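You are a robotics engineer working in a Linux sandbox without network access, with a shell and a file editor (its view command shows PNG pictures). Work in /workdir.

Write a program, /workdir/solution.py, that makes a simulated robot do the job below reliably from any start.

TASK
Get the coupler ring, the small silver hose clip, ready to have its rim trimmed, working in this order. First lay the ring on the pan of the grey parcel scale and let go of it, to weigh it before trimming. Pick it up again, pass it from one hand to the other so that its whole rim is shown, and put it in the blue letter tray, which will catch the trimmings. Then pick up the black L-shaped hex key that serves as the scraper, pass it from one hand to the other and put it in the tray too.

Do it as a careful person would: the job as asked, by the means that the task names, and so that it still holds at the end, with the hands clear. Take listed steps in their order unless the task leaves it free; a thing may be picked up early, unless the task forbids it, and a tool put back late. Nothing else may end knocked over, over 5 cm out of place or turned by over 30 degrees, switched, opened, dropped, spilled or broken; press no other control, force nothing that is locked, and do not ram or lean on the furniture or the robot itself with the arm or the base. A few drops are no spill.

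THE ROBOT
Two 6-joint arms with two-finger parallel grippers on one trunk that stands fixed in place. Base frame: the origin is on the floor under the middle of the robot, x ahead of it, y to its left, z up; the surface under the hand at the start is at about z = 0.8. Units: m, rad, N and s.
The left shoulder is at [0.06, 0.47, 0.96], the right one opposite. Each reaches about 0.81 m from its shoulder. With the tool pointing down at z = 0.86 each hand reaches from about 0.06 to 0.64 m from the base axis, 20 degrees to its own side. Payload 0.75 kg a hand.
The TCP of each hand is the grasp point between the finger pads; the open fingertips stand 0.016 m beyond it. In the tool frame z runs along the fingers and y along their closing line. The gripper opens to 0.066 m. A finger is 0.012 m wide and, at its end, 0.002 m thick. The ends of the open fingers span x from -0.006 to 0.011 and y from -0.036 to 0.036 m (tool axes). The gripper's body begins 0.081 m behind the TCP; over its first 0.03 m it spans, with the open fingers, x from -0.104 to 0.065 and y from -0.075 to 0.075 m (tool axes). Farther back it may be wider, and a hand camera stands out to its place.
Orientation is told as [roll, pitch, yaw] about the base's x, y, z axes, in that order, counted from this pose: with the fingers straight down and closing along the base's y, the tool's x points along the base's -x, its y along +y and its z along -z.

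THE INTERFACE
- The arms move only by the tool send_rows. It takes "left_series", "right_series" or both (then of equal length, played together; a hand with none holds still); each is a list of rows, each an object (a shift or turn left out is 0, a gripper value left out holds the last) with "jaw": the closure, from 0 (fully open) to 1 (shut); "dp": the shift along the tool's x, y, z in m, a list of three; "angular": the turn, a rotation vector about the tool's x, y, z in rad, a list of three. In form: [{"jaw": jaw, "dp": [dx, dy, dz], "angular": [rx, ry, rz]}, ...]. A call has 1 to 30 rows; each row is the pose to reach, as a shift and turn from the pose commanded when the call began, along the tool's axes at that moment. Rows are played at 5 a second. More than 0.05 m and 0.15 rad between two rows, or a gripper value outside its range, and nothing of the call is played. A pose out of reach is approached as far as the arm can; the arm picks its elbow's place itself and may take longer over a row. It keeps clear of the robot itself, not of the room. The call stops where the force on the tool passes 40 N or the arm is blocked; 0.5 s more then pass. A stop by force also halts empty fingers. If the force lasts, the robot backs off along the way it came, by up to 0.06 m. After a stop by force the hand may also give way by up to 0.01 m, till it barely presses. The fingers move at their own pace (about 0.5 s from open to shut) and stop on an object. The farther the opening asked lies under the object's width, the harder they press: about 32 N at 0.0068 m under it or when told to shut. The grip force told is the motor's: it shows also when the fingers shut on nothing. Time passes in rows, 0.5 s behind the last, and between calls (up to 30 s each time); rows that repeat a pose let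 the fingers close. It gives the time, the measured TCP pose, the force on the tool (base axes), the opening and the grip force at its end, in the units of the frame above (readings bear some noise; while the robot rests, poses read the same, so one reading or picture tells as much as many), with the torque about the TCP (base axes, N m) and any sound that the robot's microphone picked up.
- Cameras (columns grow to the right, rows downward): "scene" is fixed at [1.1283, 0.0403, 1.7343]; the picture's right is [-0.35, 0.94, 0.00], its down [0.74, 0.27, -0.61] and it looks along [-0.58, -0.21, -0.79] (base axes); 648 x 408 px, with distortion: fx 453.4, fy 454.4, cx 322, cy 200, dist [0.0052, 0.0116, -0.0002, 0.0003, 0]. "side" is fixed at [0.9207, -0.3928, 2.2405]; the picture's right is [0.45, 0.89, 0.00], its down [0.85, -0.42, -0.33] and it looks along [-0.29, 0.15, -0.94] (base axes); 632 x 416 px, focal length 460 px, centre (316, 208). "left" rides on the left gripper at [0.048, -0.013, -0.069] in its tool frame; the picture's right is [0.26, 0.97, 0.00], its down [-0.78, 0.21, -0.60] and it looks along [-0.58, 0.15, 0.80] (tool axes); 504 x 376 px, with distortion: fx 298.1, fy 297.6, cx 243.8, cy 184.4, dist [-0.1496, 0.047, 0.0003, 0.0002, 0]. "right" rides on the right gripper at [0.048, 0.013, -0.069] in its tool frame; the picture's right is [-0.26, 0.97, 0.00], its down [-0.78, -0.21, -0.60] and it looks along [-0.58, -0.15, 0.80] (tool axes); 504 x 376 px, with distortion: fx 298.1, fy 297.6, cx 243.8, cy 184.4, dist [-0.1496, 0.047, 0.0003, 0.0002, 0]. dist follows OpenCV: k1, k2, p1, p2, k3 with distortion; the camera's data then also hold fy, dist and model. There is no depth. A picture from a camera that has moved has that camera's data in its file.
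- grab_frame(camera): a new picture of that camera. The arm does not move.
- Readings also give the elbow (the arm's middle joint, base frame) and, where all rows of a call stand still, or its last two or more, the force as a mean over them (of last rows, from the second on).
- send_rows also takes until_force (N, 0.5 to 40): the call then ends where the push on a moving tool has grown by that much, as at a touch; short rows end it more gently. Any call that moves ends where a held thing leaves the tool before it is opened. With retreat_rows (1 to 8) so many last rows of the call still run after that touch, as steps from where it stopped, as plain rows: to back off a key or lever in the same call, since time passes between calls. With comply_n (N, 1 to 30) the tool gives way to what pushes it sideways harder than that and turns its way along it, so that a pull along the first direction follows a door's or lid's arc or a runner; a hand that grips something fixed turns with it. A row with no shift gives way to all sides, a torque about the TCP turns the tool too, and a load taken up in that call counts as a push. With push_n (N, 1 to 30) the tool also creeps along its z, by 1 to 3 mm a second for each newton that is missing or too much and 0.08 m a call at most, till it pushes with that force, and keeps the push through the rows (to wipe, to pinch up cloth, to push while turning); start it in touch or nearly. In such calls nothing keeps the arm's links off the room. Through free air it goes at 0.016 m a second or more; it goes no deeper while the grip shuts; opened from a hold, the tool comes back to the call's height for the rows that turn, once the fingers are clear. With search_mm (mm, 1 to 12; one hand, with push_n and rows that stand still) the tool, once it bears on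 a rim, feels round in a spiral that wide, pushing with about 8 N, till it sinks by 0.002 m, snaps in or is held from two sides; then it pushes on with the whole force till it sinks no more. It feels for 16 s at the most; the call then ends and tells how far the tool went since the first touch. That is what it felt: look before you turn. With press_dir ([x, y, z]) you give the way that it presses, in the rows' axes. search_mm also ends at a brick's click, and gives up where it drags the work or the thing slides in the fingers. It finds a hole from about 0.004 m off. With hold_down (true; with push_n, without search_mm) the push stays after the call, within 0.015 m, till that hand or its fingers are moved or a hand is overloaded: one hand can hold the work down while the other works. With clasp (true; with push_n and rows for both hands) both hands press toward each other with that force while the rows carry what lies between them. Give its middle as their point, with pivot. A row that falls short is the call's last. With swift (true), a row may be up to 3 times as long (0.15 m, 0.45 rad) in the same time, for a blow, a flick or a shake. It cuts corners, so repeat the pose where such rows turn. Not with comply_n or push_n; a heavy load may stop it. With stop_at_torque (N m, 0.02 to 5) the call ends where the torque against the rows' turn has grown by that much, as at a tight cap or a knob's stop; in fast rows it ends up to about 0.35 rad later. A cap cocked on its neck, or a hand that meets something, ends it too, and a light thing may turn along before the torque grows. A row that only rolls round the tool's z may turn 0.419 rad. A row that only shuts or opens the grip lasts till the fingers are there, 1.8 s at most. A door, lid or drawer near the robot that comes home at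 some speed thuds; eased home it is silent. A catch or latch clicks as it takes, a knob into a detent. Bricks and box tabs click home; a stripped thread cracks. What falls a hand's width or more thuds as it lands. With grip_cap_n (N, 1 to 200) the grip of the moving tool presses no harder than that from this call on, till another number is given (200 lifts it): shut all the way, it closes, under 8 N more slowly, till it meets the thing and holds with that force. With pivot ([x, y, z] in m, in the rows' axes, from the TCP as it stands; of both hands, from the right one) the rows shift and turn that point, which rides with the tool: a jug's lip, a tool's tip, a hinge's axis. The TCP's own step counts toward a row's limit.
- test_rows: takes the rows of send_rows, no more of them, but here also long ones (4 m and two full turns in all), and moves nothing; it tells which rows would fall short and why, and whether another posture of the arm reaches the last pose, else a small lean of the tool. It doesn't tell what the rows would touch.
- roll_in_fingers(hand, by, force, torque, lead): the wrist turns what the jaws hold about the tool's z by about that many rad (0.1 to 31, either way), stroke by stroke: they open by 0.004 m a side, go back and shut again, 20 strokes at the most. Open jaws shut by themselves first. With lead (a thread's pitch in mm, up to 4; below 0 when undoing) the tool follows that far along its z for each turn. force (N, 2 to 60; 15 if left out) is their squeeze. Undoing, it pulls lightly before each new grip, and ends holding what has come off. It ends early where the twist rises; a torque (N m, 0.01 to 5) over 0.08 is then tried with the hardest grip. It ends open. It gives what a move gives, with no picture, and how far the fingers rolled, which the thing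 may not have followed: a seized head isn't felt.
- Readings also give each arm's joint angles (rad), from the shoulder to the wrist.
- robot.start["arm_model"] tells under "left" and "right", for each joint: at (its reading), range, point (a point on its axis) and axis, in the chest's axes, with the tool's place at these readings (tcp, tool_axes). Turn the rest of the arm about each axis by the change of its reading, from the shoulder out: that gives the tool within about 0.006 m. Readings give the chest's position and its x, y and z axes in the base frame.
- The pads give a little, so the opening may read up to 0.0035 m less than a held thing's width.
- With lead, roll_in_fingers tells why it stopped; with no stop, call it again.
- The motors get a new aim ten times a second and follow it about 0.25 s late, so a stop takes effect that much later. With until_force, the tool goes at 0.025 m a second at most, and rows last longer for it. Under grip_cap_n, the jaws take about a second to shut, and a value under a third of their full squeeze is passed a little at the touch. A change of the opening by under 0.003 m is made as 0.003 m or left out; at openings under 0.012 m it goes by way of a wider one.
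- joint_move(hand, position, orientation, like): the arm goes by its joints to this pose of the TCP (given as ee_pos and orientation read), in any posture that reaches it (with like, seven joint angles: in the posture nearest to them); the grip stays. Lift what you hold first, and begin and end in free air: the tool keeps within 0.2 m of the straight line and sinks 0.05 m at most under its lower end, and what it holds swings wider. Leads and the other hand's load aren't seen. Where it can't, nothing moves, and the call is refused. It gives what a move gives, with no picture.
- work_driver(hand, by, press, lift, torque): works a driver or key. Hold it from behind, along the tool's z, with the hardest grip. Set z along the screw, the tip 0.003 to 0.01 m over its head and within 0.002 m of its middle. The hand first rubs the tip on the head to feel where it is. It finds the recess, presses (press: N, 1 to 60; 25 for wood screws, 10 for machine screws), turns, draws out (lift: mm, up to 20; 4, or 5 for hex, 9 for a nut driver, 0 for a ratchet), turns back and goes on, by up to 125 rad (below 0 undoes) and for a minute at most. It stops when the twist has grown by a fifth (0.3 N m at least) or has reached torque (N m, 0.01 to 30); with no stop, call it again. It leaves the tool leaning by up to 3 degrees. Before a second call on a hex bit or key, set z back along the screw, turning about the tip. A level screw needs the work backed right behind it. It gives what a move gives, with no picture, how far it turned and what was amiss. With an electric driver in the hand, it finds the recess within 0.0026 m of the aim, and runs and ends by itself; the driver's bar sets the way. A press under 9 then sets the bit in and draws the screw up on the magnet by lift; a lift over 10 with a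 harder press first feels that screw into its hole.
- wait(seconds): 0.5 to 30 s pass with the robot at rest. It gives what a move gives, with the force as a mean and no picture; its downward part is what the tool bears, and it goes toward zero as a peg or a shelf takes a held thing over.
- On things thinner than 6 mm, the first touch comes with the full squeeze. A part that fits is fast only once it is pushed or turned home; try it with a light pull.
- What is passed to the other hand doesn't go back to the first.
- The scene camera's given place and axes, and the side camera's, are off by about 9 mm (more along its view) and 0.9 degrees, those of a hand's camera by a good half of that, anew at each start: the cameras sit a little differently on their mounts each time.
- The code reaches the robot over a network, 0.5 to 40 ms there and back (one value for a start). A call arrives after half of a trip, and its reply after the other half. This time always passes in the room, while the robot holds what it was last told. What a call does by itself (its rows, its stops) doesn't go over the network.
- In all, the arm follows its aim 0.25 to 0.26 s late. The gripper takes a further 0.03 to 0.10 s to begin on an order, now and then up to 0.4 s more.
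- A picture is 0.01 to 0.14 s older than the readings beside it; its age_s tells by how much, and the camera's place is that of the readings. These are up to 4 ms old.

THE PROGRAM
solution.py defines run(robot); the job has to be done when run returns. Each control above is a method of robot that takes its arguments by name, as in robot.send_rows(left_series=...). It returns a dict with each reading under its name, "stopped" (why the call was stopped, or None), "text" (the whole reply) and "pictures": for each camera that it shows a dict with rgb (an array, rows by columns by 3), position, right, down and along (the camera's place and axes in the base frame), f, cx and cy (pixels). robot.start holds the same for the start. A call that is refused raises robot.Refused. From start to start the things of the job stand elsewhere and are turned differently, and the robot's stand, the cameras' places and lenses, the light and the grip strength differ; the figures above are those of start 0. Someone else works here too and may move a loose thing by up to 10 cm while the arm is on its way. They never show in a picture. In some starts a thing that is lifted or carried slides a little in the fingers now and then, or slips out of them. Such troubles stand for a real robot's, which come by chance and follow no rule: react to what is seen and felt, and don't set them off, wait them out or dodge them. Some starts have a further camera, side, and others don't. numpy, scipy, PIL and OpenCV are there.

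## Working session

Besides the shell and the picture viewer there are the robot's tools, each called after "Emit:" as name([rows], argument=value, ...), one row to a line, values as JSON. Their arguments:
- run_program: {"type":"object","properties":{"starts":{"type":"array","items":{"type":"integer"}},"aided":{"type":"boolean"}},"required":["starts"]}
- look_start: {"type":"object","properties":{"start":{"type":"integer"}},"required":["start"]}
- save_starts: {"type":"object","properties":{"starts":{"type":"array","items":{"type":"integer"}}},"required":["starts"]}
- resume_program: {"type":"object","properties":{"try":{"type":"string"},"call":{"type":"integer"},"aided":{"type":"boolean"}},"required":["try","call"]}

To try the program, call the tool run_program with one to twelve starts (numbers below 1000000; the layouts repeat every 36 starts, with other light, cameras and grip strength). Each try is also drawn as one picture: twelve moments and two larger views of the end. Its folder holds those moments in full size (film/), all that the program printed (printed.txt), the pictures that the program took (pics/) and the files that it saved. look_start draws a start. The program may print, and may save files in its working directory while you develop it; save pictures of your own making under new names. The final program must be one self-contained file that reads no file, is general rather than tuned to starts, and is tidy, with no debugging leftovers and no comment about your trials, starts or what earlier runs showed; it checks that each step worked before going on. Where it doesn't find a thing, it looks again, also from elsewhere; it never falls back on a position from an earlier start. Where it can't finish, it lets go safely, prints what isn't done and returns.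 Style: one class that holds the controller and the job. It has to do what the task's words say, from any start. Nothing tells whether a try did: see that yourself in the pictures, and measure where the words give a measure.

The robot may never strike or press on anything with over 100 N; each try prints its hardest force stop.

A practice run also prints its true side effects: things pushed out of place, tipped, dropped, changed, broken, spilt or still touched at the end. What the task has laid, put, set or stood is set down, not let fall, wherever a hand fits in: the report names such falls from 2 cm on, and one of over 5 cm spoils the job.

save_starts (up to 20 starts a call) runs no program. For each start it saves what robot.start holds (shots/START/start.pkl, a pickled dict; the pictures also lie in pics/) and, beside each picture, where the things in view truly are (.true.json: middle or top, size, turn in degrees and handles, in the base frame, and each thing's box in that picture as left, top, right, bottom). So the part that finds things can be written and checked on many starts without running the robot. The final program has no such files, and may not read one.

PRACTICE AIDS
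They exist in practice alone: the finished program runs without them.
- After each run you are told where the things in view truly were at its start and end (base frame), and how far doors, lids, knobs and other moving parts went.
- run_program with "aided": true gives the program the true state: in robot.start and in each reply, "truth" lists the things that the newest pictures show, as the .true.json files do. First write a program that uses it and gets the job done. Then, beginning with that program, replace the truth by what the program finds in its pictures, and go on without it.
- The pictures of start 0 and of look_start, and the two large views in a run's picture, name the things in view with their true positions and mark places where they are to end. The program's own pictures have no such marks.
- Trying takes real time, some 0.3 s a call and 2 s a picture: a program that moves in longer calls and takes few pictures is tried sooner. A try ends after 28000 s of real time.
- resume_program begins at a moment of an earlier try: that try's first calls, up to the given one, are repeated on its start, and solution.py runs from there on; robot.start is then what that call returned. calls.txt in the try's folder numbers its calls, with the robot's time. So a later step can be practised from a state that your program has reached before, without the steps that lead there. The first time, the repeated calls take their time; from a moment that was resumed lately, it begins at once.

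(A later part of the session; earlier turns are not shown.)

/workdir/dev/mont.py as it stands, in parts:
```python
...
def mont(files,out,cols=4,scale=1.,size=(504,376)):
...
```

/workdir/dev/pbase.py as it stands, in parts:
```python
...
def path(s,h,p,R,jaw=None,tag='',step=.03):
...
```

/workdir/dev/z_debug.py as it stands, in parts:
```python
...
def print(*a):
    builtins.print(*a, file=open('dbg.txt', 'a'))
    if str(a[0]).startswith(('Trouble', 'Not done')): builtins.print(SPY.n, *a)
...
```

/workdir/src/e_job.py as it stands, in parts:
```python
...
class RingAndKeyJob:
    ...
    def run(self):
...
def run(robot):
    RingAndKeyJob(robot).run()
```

Emit:
run_program(starts=[1080,1083,1086,1089,1092,1095,1098,1101,1104,1107,1110,1113], aided=false)

```text
start 1080: the program ran to its end; ended at 398 s after 245 calls; force stops 1, the hardest at 40 N; side effects: none; picture: runs/038_start1080/film.png
truly, at the start (base frame, m): hose clip middle [0.337, 0.019, 0.806], turned -90.0 degrees; parcel scale pan top [0.353, -0.27, 0.818], turned -90.0 degrees; rack letter tray top [0.751, -0.181, 0.804], turned 48.0 degrees; hex key middle [0.303, -0.105, 0.802], turned -147.0 degrees; parcel scale middle [0.335, -0.27, 0.809], turned -90.0 degrees; parcel scale tare button middle [0.249, -0.325, 0.819], slid to -0.0 (shut 0.0, open 0.002)
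truly, at the end (base frame, m): hose clip middle [0.655, -0.199, 0.809], turned -172.0 degrees; parcel scale pan top [0.353, -0.27, 0.818], turned -90.0 degrees; rack letter tray top [0.749, -0.179, 0.804], turned 47.0 degrees; hex key middle [0.627, -0.154, 0.806], turned 54.0 degrees; parcel scale tare button middle [0.249, -0.325, 0.819], slid to -0.0 (shut 0.0, open 0.002); parcel scale middle [0.335, -0.27, 0.809], turned -90.0 degrees
truly, parts that move: parcel scale tare button slides from 0 (shut) to 2 (open) mm: -0 at the start, -0 to -0 on the way, -0 at the end; station stop button slides from 0 (shut) to 4 (open) mm: -0 at the start, -0 to -0 on the way, -0 at the end; station emergency stop slides from 0 (shut) to 7 (open) mm: 0 at the start, 0 to 0 on the way, 0 at the end; station start button slides from 0 (shut) to 4 (open) mm: -0 at the start, -0 to -0 on the way, -0 at the end
Done: getting ready
Trouble in weighing the ring: the ring slipped out of the left hand
Done: weighing the ring
Trouble in passing the ring and putting it in the tray: the ring slipped out of the left hand
Done: passing the ring and putting it in the tray
Done: passing the key and putting it in the tray
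Done: checking the tray

start 1083: the program ran to its end; ended at 286 s after 178 calls; force stops 0; side effects: none; picture: runs/038_start1083/film.png
truly, at the start (base frame, m): hose clip middle [0.24, 0.063, 0.806], turned 81.0 degrees; parcel scale pan top [0.383, -0.22, 0.818], turned -90.0 degrees; rack letter tray top [0.724, -0.168, 0.804], turned -173.0 degrees; hex key middle [0.297, -0.039, 0.802], turned 3.0 degrees; parcel scale tare button middle [0.279, -0.275, 0.819], slid to -0.0 (shut 0.0, open 0.002); parcel scale middle [0.365, -0.22, 0.809], turned -90.0 degrees
truly, at the end (base frame, m): hose clip middle [0.654, -0.19, 0.809], turned 62.0 degrees; parcel scale pan top [0.383, -0.22, 0.818], turned -90.0 degrees; rack letter tray top [0.726, -0.167, 0.804], turned -173.0 degrees; hex key middle [0.678, -0.316, 0.806], turned 7.0 degrees; parcel scale tare button middle [0.279, -0.275, 0.819], slid to -0.0 (shut 0.0, open 0.002); parcel scale middle [0.365, -0.22, 0.809], turned -90.0 degrees
truly, parts that move: parcel scale tare button slides from 0 (shut) to 2 (open) mm: -0 at the start, -0 to -0 on the way, -0 at the end; station emergency stop slides from 0 (shut) to 7 (open) mm: 0 at the start, 0 to 0 on the way, 0 at the end; station stop button slides from 0 (shut) to 4 (open) mm: -0 at the start, -0 to -0 on the way, -0 at the end
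Done: getting ready
Done: weighing the ring
Done: passing the ring and putting it in the tray
Done: passing the key and putting it in the tray
Done: checking the tray

start 1086: the program ran to its end; ended at 333 s after 216 calls; force stops 0; side effects: none; picture: runs/038_start1086/film.png
truly, at the start (base frame, m): hose clip middle [0.343, 0.272, 0.806], turned 43.0 degrees; parcel scale pan top [0.343, 0.003, 0.818], turned -90.0 degrees; rack letter tray top [0.723, 0.151, 0.804], turned -47.0 degrees; hex key middle [0.37, 0.161, 0.802], turned 78.0 degrees; parcel scale middle [0.325, 0.003, 0.809], turned -90.0 degrees; parcel scale tare button middle [0.239, -0.052, 0.819], slid to -0.0 (shut 0.0, open 0.002)
truly, at the end (base frame, m): hose clip middle [0.672, 0.195, 0.809], turned -169.0 degrees; parcel scale pan top [0.343, 0.003, 0.818], turned -90.0 degrees; rack letter tray top [0.727, 0.16, 0.804], turned -47.0 degrees; hex key middle [0.615, 0.115, 0.806], turned 112.0 degrees; parcel scale tare button middle [0.239, -0.052, 0.819], slid to -0.0 (shut 0.0, open 0.002)
truly, parts that move: parcel scale tare button slides from 0 (shut) to 2 (open) mm: -0 at the start, -0 to -0 on the way, -0 at the end; direction switch turns from 0 (shut) to 90 (open) degrees: 0 at the start, 0 to 0 on the way, 0 at the end; main switch turns from 0 (shut) to 90 (open) degrees: 90 at the start, 90 to 90 on the way, 90 at the end; station start button slides from 0 (shut) to 4 (open) mm: -0 at the start, -0 to -0 on the way, -0 at the end; station stop button slides from 0 (shut) to 4 (open) mm: -0 at the start, -0 to -0 on the way, -0 at the end; station emergency stop slides from 0 (shut) to 7 (open) mm: 0 at the start, 0 to 0 on the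 way, 0 at the end
Done: getting ready
Done: weighing the ring
Done: passing the ring and putting it in the tray
Trouble in passing the key and putting it in the tray: the key slipped out of the right hand
Done: passing the key and putting it in the tray
Done: checking the tray

start 1089: the program ran to its end; ended at 284 s after 177 calls; force stops 0; side effects: none; picture: runs/038_start1089/film.png
truly, at the start (base frame, m): hose clip middle [0.39, 0.119, 0.806], turned -152.0 degrees; parcel scale pan top [0.358, -0.17, 0.818], turned -90.0 degrees; rack letter tray top [0.682, -0.113, 0.804], turned -5.0 degrees; hex key middle [0.29, 0.129, 0.802], turned -153.0 degrees; parcel scale middle [0.34, -0.17, 0.809], turned -90.0 degrees; parcel scale tare button middle [0.254, -0.225, 0.819], slid to -0.0 (shut 0.0, open 0.002); letter tray middle [0.682, -0.113, 0.832], turned -5.0 degrees
truly, at the end (base frame, m): hose clip middle [0.609, -0.164, 0.809], turned -56.0 degrees; parcel scale pan top [0.358, -0.17, 0.818], turned -90.0 degrees; rack letter tray top [0.686, -0.107, 0.804], turned -5.0 degrees; hex key middle [0.632, -0.246, 0.806], turned -1.0 degrees; parcel scale tare button middle [0.254, -0.225, 0.819], slid to -0.0 (shut 0.0, open 0.002); parcel scale middle [0.34, -0.17, 0.809], turned -90.0 degrees
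truly, parts that move: parcel scale tare button slides from 0 (shut) to 2 (open) mm: -0 at the start, -0 to -0 on the way, -0 at the end
Done: getting ready
Done: weighing the ring
Done: passing the ring and putting it in the tray
Done: passing the key and putting it in the tray
Done: checking the tray

start 1092: the program ran to its end; ended at 324 s after 197 calls; force stops 0; side effects: none; picture: runs/038_start1092/film.png
truly, at the start (base frame, m): hose clip middle [0.439, 0.102, 0.806], turned -30.0 degrees; parcel scale pan top [0.343, -0.246, 0.818], turned -90.0 degrees; rack letter tray top [0.705, -0.165, 0.804], turned -6.0 degrees; hex key middle [0.259, -0.061, 0.802], turned -105.0 degrees; parcel scale middle [0.325, -0.246, 0.809], turned -90.0 degrees; parcel scale tare button middle [0.239, -0.301, 0.819], slid to -0.0 (shut 0.0, open 0.002)
truly, at the end (base frame, m): hose clip middle [0.635, -0.207, 0.809], turned -39.0 degrees; parcel scale pan top [0.343, -0.246, 0.818], turned -90.0 degrees; rack letter tray top [0.709, -0.163, 0.804], turned -6.0 degrees; hex key middle [0.653, -0.298, 0.806], turned 5.0 degrees; parcel scale tare button middle [0.239, -0.301, 0.819], slid to -0.0 (shut 0.0, open 0.002); parcel scale middle [0.325, -0.246, 0.809], turned -90.0 degrees
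truly, parts that move: parcel scale tare button slides from 0 (shut) to 2 (open) mm: -0 at the start, -0 to -0 on the way, -0 at the end; station emergency stop slides from 0 (shut) to 7 (open) mm: 0 at the start, 0 to 0 on the way, 0 at the end; station stop button slides from 0 (shut) to 4 (open) mm: -0 at the start, -0 to -0 on the way, -0 at the end; station start button slides from 0 (shut) to 4 (open) mm: -0 at the start, -0 to -0 on the way, -0 at the end; direction switch turns from 0 (shut) to 90 (open) degrees: 0 at the start, 0 to 0 on the way, 0 at the end
Done: getting ready
Done: weighing the ring
Trouble in passing the ring and putting it in the tray: the ring is no longer where it was
Done: passing the ring and putting it in the tray
Done: passing the key and putting it in the tray
Done: checking the tray

start 1095: the program ran to its end; ended at 275 s after 181 calls; force stops 0; side effects: none; picture: runs/038_start1095/film.png
truly, at the start (base frame, m): hose clip middle [0.389, 0.06, 0.806], turned -45.0 degrees; parcel scale pan top [0.343, -0.111, 0.818], turned -90.0 degrees; rack letter tray top [0.658, 0.125, 0.804], turned -67.0 degrees; hex key middle [0.291, 0.033, 0.802], turned -6.0 degrees; parcel scale middle [0.325, -0.111, 0.809], turned -90.0 degrees; parcel scale tare button middle [0.239, -0.166, 0.819], slid to -0.0 (shut 0.0, open 0.002); letter tray middle [0.658, 0.125, 0.832], turned -67.0 degrees
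truly, at the end (base frame, m): hose clip middle [0.569, 0.107, 0.809], turned -121.0 degrees; parcel scale pan top [0.343, -0.111, 0.818], turned -90.0 degrees; rack letter tray top [0.664, 0.12, 0.804], turned -67.0 degrees; hex key middle [0.6, 0.157, 0.806], turned 25.0 degrees; parcel scale tare button middle [0.239, -0.166, 0.819], slid to -0.0 (shut 0.0, open 0.002); parcel scale middle [0.325, -0.111, 0.809], turned -90.0 degrees
truly, parts that move: parcel scale tare button slides from 0 (shut) to 2 (open) mm: -0 at the start, -0 to -0 on the way, -0 at the end; station start button slides from 0 (shut) to 4 (open) mm: -0 at the start, -0 to -0 on the way, -0 at the end; direction switch turns from 0 (shut) to 90 (open) degrees: 0 at the start, 0 to 0 on the way, 0 at the end; main switch turns from 0 (shut) to 90 (open) degrees: 90 at the start, 90 to 90 on the way, 90 at the end
Done: getting ready
Done: weighing the ring
Done: passing the ring and putting it in the tray
Done: passing the key and putting it in the tray
Done: checking the tray

start 1098: the program ran to its end; ended at 304 s after 195 calls; force stops 0; side effects: none; picture: runs/038_start1098/film.png
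truly, at the start (base frame, m): hose clip middle [0.251, -0.049, 0.806], turned 13.0 degrees; parcel scale pan top [0.343, -0.256, 0.818], turned -90.0 degrees; rack letter tray top [0.731, -0.099, 0.804], turned -23.0 degrees; hex key middle [0.302, 0.069, 0.802], turned -154.0 degrees; parcel scale middle [0.325, -0.256, 0.809], turned -90.0 degrees; parcel scale tare button middle [0.239, -0.311, 0.819], slid to -0.0 (shut 0.0, open 0.002)
truly, at the end (base frame, m): hose clip middle [0.666, -0.201, 0.809], turned -120.0 degrees; parcel scale pan top [0.343, -0.257, 0.818], turned -90.0 degrees; rack letter tray top [0.736, -0.1, 0.804], turned -22.0 degrees; hex key middle [0.608, -0.159, 0.806], turned -110.0 degrees; parcel scale tare button middle [0.239, -0.312, 0.819], slid to -0.0 (shut 0.0, open 0.002); parcel scale middle [0.325, -0.257, 0.809], turned -90.0 degrees
truly, parts that move: parcel scale tare button slides from 0 (shut) to 2 (open) mm: -0 at the start, -0 to -0 on the way, -0 at the end; station start button slides from 0 (shut) to 4 (open) mm: -0 at the start, -0 to -0 on the way, -0 at the end; direction switch turns from 0 (shut) to 90 (open) degrees: 0 at the start, 0 to 0 on the way, 0 at the end; main switch turns from 0 (shut) to 90 (open) degrees: 90 at the start, 90 to 90 on the way, 90 at the end
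Done: getting ready
Done: weighing the ring
Done: passing the ring and putting it in the tray
Done: passing the key and putting it in the tray
Done: checking the tray

start 1101: the program ran to its end; ended at 378 s after 235 calls; force stops 1, the hardest at 40 N; side effects: none; picture: runs/038_start1101/film.png
truly, at the start (base frame, m): hose clip middle [0.332, 0.057, 0.806], turned 155.0 degrees; parcel scale pan top [0.388, -0.22, 0.818], turned -90.0 degrees; rack letter tray top [0.706, -0.185, 0.804], turned -38.0 degrees; hex key middle [0.258, -0.025, 0.802], turned 103.0 degrees; parcel scale middle [0.37, -0.22, 0.809], turned -90.0 degrees; parcel scale tare button middle [0.284, -0.275, 0.819], slid to -0.0 (shut 0.0, open 0.002); letter tray middle [0.706, -0.185, 0.832], turned -38.0 degrees
truly, at the end (base frame, m): hose clip middle [0.623, -0.214, 0.809], turned 175.0 degrees; parcel scale pan top [0.388, -0.221, 0.818], turned -90.0 degrees; rack letter tray top [0.708, -0.186, 0.804], turned -38.0 degrees; hex key middle [0.635, -0.284, 0.806], turned -28.0 degrees; parcel scale tare button middle [0.284, -0.277, 0.819], slid to -0.0 (shut 0.0, open 0.002); parcel scale middle [0.37, -0.221, 0.809], turned -90.0 degrees
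truly, parts that move: parcel scale tare button slides from 0 (shut) to 2 (open) mm: -0 at the start, -0 to -0 on the way, -0 at the end; barcode scanner trigger turns from 0 (shut) to 12 (open) degrees: -0 at the start, -0 to -0 on the way, -0 at the end; station emergency stop slides from 0 (shut) to 7 (open) mm: 0 at the start, 0 to 0 on the way, 0 at the end; station stop button slides from 0 (shut) to 4 (open) mm: -0 at the start, -0 to -0 on the way, -0 at the end; station start button slides from 0 (shut) to 4 (open) mm: -0 at the start, -0 to -0 on the way, -0 at the end
Done: getting ready
Done: weighing the ring
Trouble in passing the ring and putting it in the tray: the ring is no longer where it was
Trouble in passing the ring and putting it in the tray: the ring slipped out of the left hand
Done: passing the ring and putting it in the tray
Done: passing the key and putting it in the tray
Done: checking the tray

start 1104: the program ran to its end; ended at 371 s after 242 calls; force stops 0; side effects: none; picture: runs/038_start1104/film.png
truly, at the start (base frame, m): hose clip middle [0.23, 0.15, 0.806], turned 172.0 degrees; parcel scale pan top [0.343, -0.068, 0.818], turned -90.0 degrees; rack letter tray top [0.665, 0.168, 0.804], turned 116.0 degrees; hex key middle [0.367, 0.089, 0.802], turned 159.0 degrees; parcel scale tare button middle [0.239, -0.123, 0.819], slid to -0.0 (shut 0.0, open 0.002); parcel scale middle [0.325, -0.068, 0.809], turned -90.0 degrees; letter tray middle [0.665, 0.168, 0.832], turned 116.0 degrees
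truly, at the end (base frame, m): hose clip middle [0.579, 0.126, 0.809], turned 7.0 degrees; parcel scale pan top [0.343, -0.069, 0.818], turned -90.0 degrees; rack letter tray top [0.667, 0.167, 0.804], turned 116.0 degrees; hex key middle [0.607, 0.182, 0.806], turned 17.0 degrees; parcel scale tare button middle [0.239, -0.124, 0.819], slid to -0.0 (shut 0.0, open 0.002); parcel scale middle [0.325, -0.069, 0.809], turned -90.0 degrees
truly, parts that move: parcel scale tare button slides from 0 (shut) to 2 (open) mm: -0 at the start, -0 to -0 on the way, -0 at the end; station stop button slides from 0 (shut) to 4 (open) mm: -0 at the start, -0 to -0 on the way, -0 at the end; station emergency stop slides from 0 (shut) to 7 (open) mm: 0 at the start, 0 to 0 on the way, 0 at the end
Done: getting ready
Done: weighing the ring
Trouble in passing the ring and putting it in the tray: the ring is no longer where it was
Done: passing the ring and putting it in the tray
Done: passing the key and putting it in the tray
Done: checking the tray

start 1107: the program ran to its end; ended at 382 s after 236 calls; force stops 2, the hardest at 40 N; side effects: none; picture: runs/038_start1107/film.png
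truly, at the start (base frame, m): hose clip middle [0.273, 0.092, 0.806], turned -129.0 degrees; parcel scale pan top [0.343, -0.212, 0.818], turned -90.0 degrees; rack letter tray top [0.647, -0.216, 0.804], turned 16.0 degrees; hex key middle [0.304, -0.015, 0.802], turned -55.0 degrees; parcel scale middle [0.325, -0.212, 0.809], turned -90.0 degrees; parcel scale tare button middle [0.239, -0.267, 0.819], slid to -0.0 (shut 0.0, open 0.002); letter tray middle [0.647, -0.216, 0.832], turned 16.0 degrees
truly, at the end (base frame, m): hose clip middle [0.656, -0.296, 0.809], turned -110.0 degrees; parcel scale pan top [0.343, -0.212, 0.818], turned -90.0 degrees; rack letter tray top [0.659, -0.217, 0.804], turned 16.0 degrees; hex key middle [0.608, -0.23, 0.806], turned 90.0 degrees; parcel scale tare button middle [0.239, -0.267, 0.819], slid to -0.0 (shut 0.0, open 0.002); parcel scale middle [0.325, -0.212, 0.809], turned -90.0 degrees
truly, parts that move: parcel scale tare button slides from 0 (shut) to 2 (open) mm: -0 at the start, -0 to -0 on the way, -0 at the end; barcode scanner trigger turns from 0 (shut) to 12 (open) degrees: -0 at the start, -0 to -0 on the way, -0 at the end
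Done: getting ready
Trouble in weighing the ring: the ring slipped out of the left hand
Done: weighing the ring
Done: passing the ring and putting it in the tray
Trouble in passing the key and putting it in the tray: the key slipped out of the left hand
Trouble in passing the key and putting it in the tray: the key is no longer where it was
Done: passing the key and putting it in the tray
Done: checking the tray

start 1110: the program ran to its end; ended at 314 s after 195 calls; force stops 0; side effects: none; picture: runs/038_start1110/film.png
truly, at the start (base frame, m): hose clip middle [0.415, -0.07, 0.806], turned -104.0 degrees; parcel scale pan top [0.343, -0.266, 0.818], turned -90.0 degrees; rack letter tray top [0.695, -0.16, 0.804], turned -163.0 degrees; hex key middle [0.279, -0.089, 0.802], turned -115.0 degrees; parcel scale middle [0.325, -0.266, 0.809], turned -90.0 degrees; parcel scale tare button middle [0.239, -0.321, 0.819], slid to -0.0 (shut 0.0, open 0.002)
truly, at the end (base frame, m): hose clip middle [0.638, -0.219, 0.809], turned 140.0 degrees; parcel scale pan top [0.343, -0.267, 0.818], turned -90.0 degrees; rack letter tray top [0.696, -0.158, 0.804], turned -163.0 degrees; hex key middle [0.702, -0.278, 0.806], turned 31.0 degrees; parcel scale tare button middle [0.239, -0.322, 0.819], slid to -0.0 (shut 0.0, open 0.002); parcel scale middle [0.325, -0.267, 0.809], turned -90.0 degrees
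truly, parts that move: parcel scale tare button slides from 0 (shut) to 2 (open) mm: -0 at the start, -0 to -0 on the way, -0 at the end; station stop button slides from 0 (shut) to 4 (open) mm: -0 at the start, -0 to -0 on the way, -0 at the end; station start button slides from 0 (shut) to 4 (open) mm: -0 at the start, -0 to -0 on the way, -0 at the end; station emergency stop slides from 0 (shut) to 7 (open) mm: 0 at the start, 0 to 0 on the way, 0 at the end; direction switch turns from 0 (shut) to 90 (open) degrees: 0 at the start, 0 to 0 on the way, 0 at the end; main switch turns from 0 (shut) to 90 (open) degrees: 90 at the start, 90 to 90 on the way, 90 at the end
Done: getting ready
Done: weighing the ring
Done: passing the ring and putting it in the tray
Done: passing the key and putting it in the tray
Done: checking the tray

start 1113: the program ran to its end; ended at 299 s after 187 calls; force stops 0; side effects: none; picture: runs/038_start1113/film.png
truly, at the start (base frame, m): hose clip middle [0.299, 0.187, 0.806], turned 0.0 degrees; parcel scale pan top [0.343, -0.189, 0.818], turned -90.0 degrees; rack letter tray top [0.725, -0.11, 0.804], turned 148.0 degrees; hex key middle [0.443, 0.044, 0.802], turned -146.0 degrees; parcel scale middle [0.325, -0.189, 0.809], turned -90.0 degrees; parcel scale tare button middle [0.239, -0.244, 0.819], slid to -0.0 (shut 0.0, open 0.002)
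truly, at the end (base frame, m): hose clip middle [0.659, -0.219, 0.809], turned -174.0 degrees; parcel scale pan top [0.343, -0.189, 0.818], turned -90.0 degrees; rack letter tray top [0.723, -0.116, 0.804], turned 148.0 degrees; hex key middle [0.611, -0.187, 0.806], turned 29.0 degrees; parcel scale tare button middle [0.239, -0.244, 0.819], slid to -0.0 (shut 0.0, open 0.002); parcel scale middle [0.325, -0.189, 0.809], turned -90.0 degrees
truly, parts that move: parcel scale tare button slides from 0 (shut) to 2 (open) mm: -0 at the start, -0 to -0 on the way, -0 at the end; station emergency stop slides from 0 (shut) to 7 (open) mm: 0 at the start, 0 to 0 on the way, 0 at the end; station stop button slides from 0 (shut) to 4 (open) mm: -0 at the start, -0 to -0 on the way, -0 at the end; direction switch turns from 0 (shut) to 90 (open) degrees: 0 at the start, 0 to 0 on the way, 0 at the end; main switch turns from 0 (shut) to 90 (open) degrees: 90 at the start, 90 to 90 on the way, 90 at the end
Done: getting ready
Done: weighing the ring
Done: passing the ring and putting it in the tray
Done: passing the key and putting it in the tray
Done: checking the tray
```

```bash
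cd /workdir; ls runs/038_start1083; ls runs/038_start1083/pics | head -8; ls runs/038_start1083/film; sed -n '1,3p;50,60p;92,100p' runs/038_start1083/calls.txt | cut -c1-200; cat runs/038_start1083/printed.txt | head -3; ls dev
```

```text
calls.txt
film
film.png
pics
printed.txt
solution.py
000_left.json
000_left.png
000_right.json
000_right.png
000_scene.json
000_scene.png
000_side.json
000_side.png
00_0s.png
01_17s.png
02_51s.png
03_65s.png
04_83s.png
05_102s.png
06_129s.png
07_154s.png
08_172s.png
09_208s.png
10_252s.png
11_286s.png
1 0.8 s joint_move
2 0.8 s grab_frame
3 1.7 s joint_move
50 80.0 s send_rows
51 83.0 s send_rows
52 87.6 s send_rows
53 88.5 s send_rows
54 91.5 s send_rows
55 91.5 s grab_frame
56 95.6 s wait
57 95.6 s grab_frame
58 102.4 s send_rows
59 103.4 s send_rows
60 108.0 s send_rows
92 153.6 s send_rows
93 153.6 s grab_frame
94 159.6 s send_rows
95 160.6 s send_rows
96 160.6 s grab_frame
97 162.8 s send_rows
98 163.5 s send_rows
99 164.3 s send_rows
100 165.1 s send_rows
Done: getting ready
Done: weighing the ring
Done: passing the ring and putting it in the tray
fing.pkl
fing.py
fing2.pkl
fing2.py
lag.py
lib.py
mock.py
mont.py
mounts.pkl
names.py
ov.py
p1.py
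p2.py
p3.py
pbase.py
sub.py
t_around.py
t_both.py
t_box.py
t_boxes.py
t_calls.py
t_close.py
t_crop.py
t_depth.py
t_find.py
t_first.py
t_geo.py
t_grasps.py
t_house.py
t_lag.py
t_meet.py
t_mount.py
t_mount2.py
t_pan.py
t_pitch.py
t_plan.py
t_quarter.py
t_quarter2.py
t_ring.py
t_ring2.py
t_ring3.py
t_roll.py
t_sc.py
t_scl.py
t_scl2.py
t_scl3.py
t_show.py
t_sight.py
t_soft.py
t_soft2.py
t_surv.py
t_survey.py
t_tray.py
t_truth.py
t_weigh.py
z_debug.py
```

```bash
cd /workdir; ls runs/038_start1083/pics | grep png | tr '\n' ' '; grep -c grab_frame runs/038_start1083/calls.txt; python3 -c "
import json;print(json.load(open('runs/038_start1083/pics/'+sorted(__import__('os').listdir('runs/038_start1083/pics'))[20])))"
```

```text
000_left.png 000_right.png 000_scene.png 000_side.png 002_left.png 004_right.png 005_scene.png 009_right.png 010_right.png 013_right.png 015_right.png 019_left.png 022_left.png 024_left.png 027_left.png 030_left.png 032_left.png 034_left.png 045_left.png 046_scene.png 050_left.png 067_right.png 070_right.png 077_left.png 079_left.png 081_left.png 093_left.png 097_left.png 102_right.png 104_right.png 106_right.png 114_scene.png 117_right.png 135_right.png 138_right.png 141_left.png 144_left.png 147_left.png 168_right.png 170_right.png 174_right.png 176_right.png 179_right.png 186_scene.png 202_right.png 204_right.png 206_right.png 43
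{'position': [0.4639, -0.1422, 1.095], 'right': [0.424, 0.9055, 0.0152], 'down': [0.7182, -0.3464, 0.6035], 'along': [0.5517, -0.245, -0.7972], 'f': 298.1, 'cx': 243.8, 'cy': 184.4, 'fy': 297.6, 'dist': [-0.1496, 0.047, 0.0003, 0.0002, 0], 'model': 'radial', 'age_s': 0.09}
```

```bash
cd /workdir && md5sum solution.py && ls runs | tail -15 && ls runs/038_start1083 && ls runs/038_start1083/pics | tail -8 && cat dev/mont.py
```

```text
e00feb24ae35d558d56ee58cde74b83d  solution.py
037_start738
037_start743
037_start826
038_start1080
038_start1083
038_start1086
038_start1089
038_start1092
038_start1095
038_start1098
038_start1101
038_start1104
038_start1107
038_start1110
038_start1113
calls.txt
film
film.png
pics
printed.txt
solution.py
186_scene.json
186_scene.png
202_right.json
202_right.png
204_right.json
204_right.png
206_right.json
206_right.png
import sys, cv2, numpy as np, glob, os
def mont(files,out,cols=4,scale=1.,size=(504,376)):
    ims=[]
    for f in files:
        im=cv2.imread(f) if isinstance(f,str) else f
        im=cv2.resize(im,(int(size[0]*scale),int(size[1]*scale)),interpolation=cv2.INTER_AREA if scale<1 else cv2.INTER_CUBIC)
        if isinstance(f,str): cv2.putText(im,os.path.basename(f)[:-4],(4,16),0,0.5,(0,255,255),1)
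        ims.append(im)
    while len(ims)%cols: ims.append(np.zeros_like(ims[0]))
    cv2.imwrite(out,np.vstack([np.hstack(ims[r:r+cols]) for r in range(0,len(ims),cols)]))
if __name__=='__main__':
    mont(sys.argv[4:],sys.argv[1],int(sys.argv[2]),float(sys.argv[3]))
```

View /workdir/runs/038_start1083/film.png

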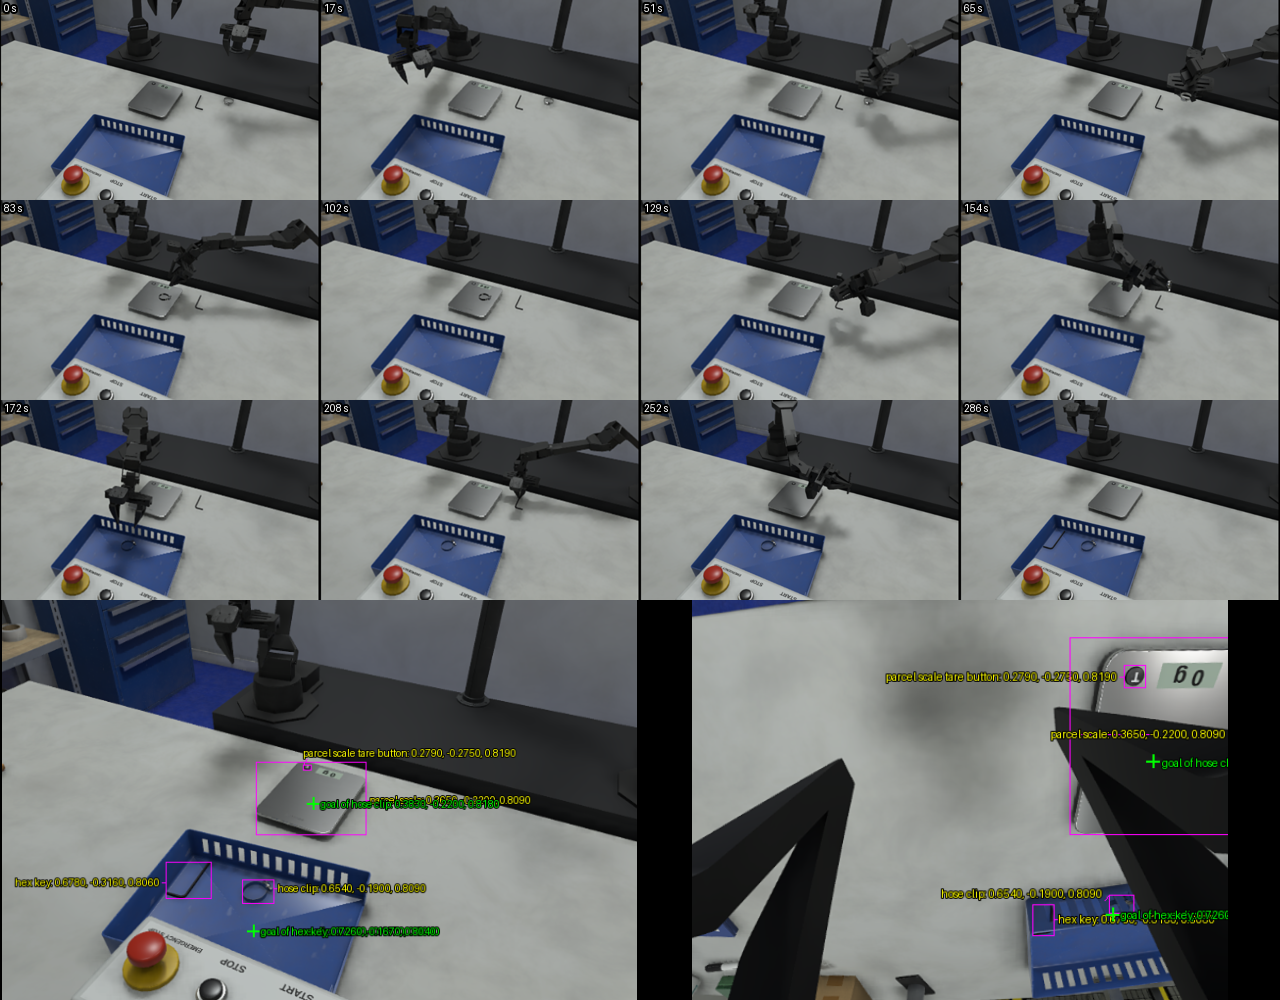

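```bash
cd /workdir && cat runs/038_start1083/printed.txt; head -30 runs/038_start1083/calls.txt | cut -c1-200; ls runs/038_start1083/pics/*.png | xargs -n1 basename | tr '\n' ' '; ls runs/038_start1083/film; cat runs/038_start1083/pics/067_right.json
```

```text
Done: getting ready
Done: weighing the ring
Done: passing the ring and putting it in the tray
Done: passing the key and putting it in the tray
Done: checking the tray
1 0.8 s joint_move
2 0.8 s grab_frame
3 1.7 s joint_move
4 1.7 s grab_frame
5 1.9 s grab_frame
6 9.9 s send_rows
7 13.1 s send_rows
8 13.1 s grab_frame
9 13.9 s grab_frame
10 16.7 s send_rows
11 16.7 s grab_frame
12 20.5 s send_rows
13 20.5 s grab_frame
14 24.3 s send_rows
15 28.6 s send_rows
16 28.7 s grab_frame
17 31.6 s send_rows
18 31.6 s grab_frame
19 35.4 s send_rows
20 35.4 s grab_frame
21 41.0 s send_rows
22 41.0 s grab_frame
23 51.4 s send_rows
24 51.4 s grab_frame
25 53.5 s send_rows
26 53.5 s grab_frame
27 55.0 s send_rows
28 55.1 s grab_frame
29 56.4 s send_rows
30 57.1 s send_rows
000_left.png 000_right.png 000_scene.png 000_side.png 002_left.png 004_right.png 005_scene.png 009_right.png 010_right.png 013_right.png 015_right.png 019_left.png 022_left.png 024_left.png 027_left.png 030_left.png 032_left.png 034_left.png 045_left.png 046_scene.png 050_left.png 067_right.png 070_right.png 077_left.png 079_left.png 081_left.png 093_left.png 097_left.png 102_right.png 104_right.png 106_right.png 114_scene.png 117_right.png 135_right.png 138_right.png 141_left.png 144_left.png 147_left.png 168_right.png 170_right.png 174_right.png 176_right.png 179_right.png 186_scene.png 202_right.png 204_right.png 206_right.png 00_0s.png
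01_17s.png
02_51s.png
03_65s.png
04_83s.png
05_102s.png
06_129s.png
07_154s.png
08_172s.png
09_208s.png
10_252s.png
11_286s.png
{"position": [0.3388, -0.1964, 1.072], "right": [0.0941, 0.9927, -0.0755], "down": [0.9388, -0.0632, 0.3389], "along": [0.3316, -0.1028, -0.9378], "f": 298.1, "cx": 243.8, "cy": 184.4, "fy": 297.6, "dist": [-0.1496, 0.047, 0.0003, 0.0002, 0], "model": "radial", "age_s": 0.077}
```

```bash
cd /workdir && cat > dev/verify.py <<'EOF'
"""Montage of the key moments of the tries of a run."""
import sys, glob, os, re, cv2, numpy as np
sys.path.insert(0,'dev')
from mont import mont
def moments(d):
    calls=[l.split() for l in open(d+'/calls.txt')]
    pics=sorted(p for p in glob.glob(d+'/pics/*.png') if not os.path.basename(p).startswith('000_'))
    grabs=[i for i,c in enumerate(calls) if 'grab_frame' in c]
    if len(grabs)!=len(pics): print(d,'mismatch',len(grabs),len(pics))
    of=dict(zip(grabs,pics))
    waits=[i for i,c in enumerate(calls) if 'wait' in c and i and float(c[1])-float(calls[i-1][1])>2.8]
    w=waits[-1] if waits else None
    pan=[of[g] for g in grabs if g<w and 'scene' not in of[g] and 'side' not in of[g]][-1]
    passes=[of[a] for a,b in zip(grabs,grabs[1:]) if a>w and 'scene' in of[b] and 'scene' not in of[a] and 'side' not in of[a]]
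    return pan,passes,pics[-1],sorted(glob.glob(d+'/film/*.png'))[-1]
if __name__=='__main__':
    for d in sys.argv[1:]:
        pan,passes,last,end=moments(d)
        print(d,os.path.basename(pan),[os.path.basename(p) for p in passes],os.path.basename(last))
EOF
python3 dev/verify.py runs/038_*; grep -n "def hand_over\|def pass_\|def receive\|def weigh" -A0 src/e_job.py
```

```text
runs/038_start1080 096_right.png ['180_right.png', '248_right.png'] 277_right.png
runs/038_start1083 067_right.png ['106_right.png', '179_right.png'] 206_right.png
runs/038_start1086 077_left.png ['115_left.png', '216_left.png'] 246_left.png
runs/038_start1089 070_right.png ['112_right.png', '178_right.png'] 205_right.png
runs/038_start1092 064_right.png ['130_right.png', '196_right.png'] 227_right.png
runs/038_start1095 074_right.png ['116_left.png', '184_left.png'] 208_left.png
runs/038_start1098 076_right.png ['125_right.png', '195_right.png'] 223_right.png
runs/038_start1101 068_right.png ['170_right.png', '240_right.png'] 267_right.png
runs/038_start1104 075_left.png ['130_left.png', '244_left.png'] 273_left.png
runs/038_start1107 100_right.png ['140_right.png', '244_right.png'] 268_right.png
runs/038_start1110 080_right.png ['126_right.png', '194_right.png'] 223_right.png
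runs/038_start1113 071_right.png ['115_right.png', '185_right.png'] 214_right.png
55:    def weigh_ring(self):
--
181:    def hand_over(self, giver, thing):
```

```bash
cd /workdir && cat > dev/verify_mont.py <<'EOF'
import sys
sys.path.insert(0,'dev')
from verify import moments
from mont import mont
out=sys.argv[1]; files=[]
for d in sys.argv[2:]:
    pan,passes,last,end=moments(d)
    files+=[pan,passes[0],passes[-1],last]
mont(files,out,4,0.7)
EOF
python3 dev/verify_mont.py v/a.png runs/038_start10{80,83,86,89}; python3 dev/verify_mont.py v/b.png runs/038_start{1092,1095,1098,1101}; python3 dev/verify_mont.py v/c.png runs/038_start{1104,1107,1110,1113}
```

```text
(no output)
```

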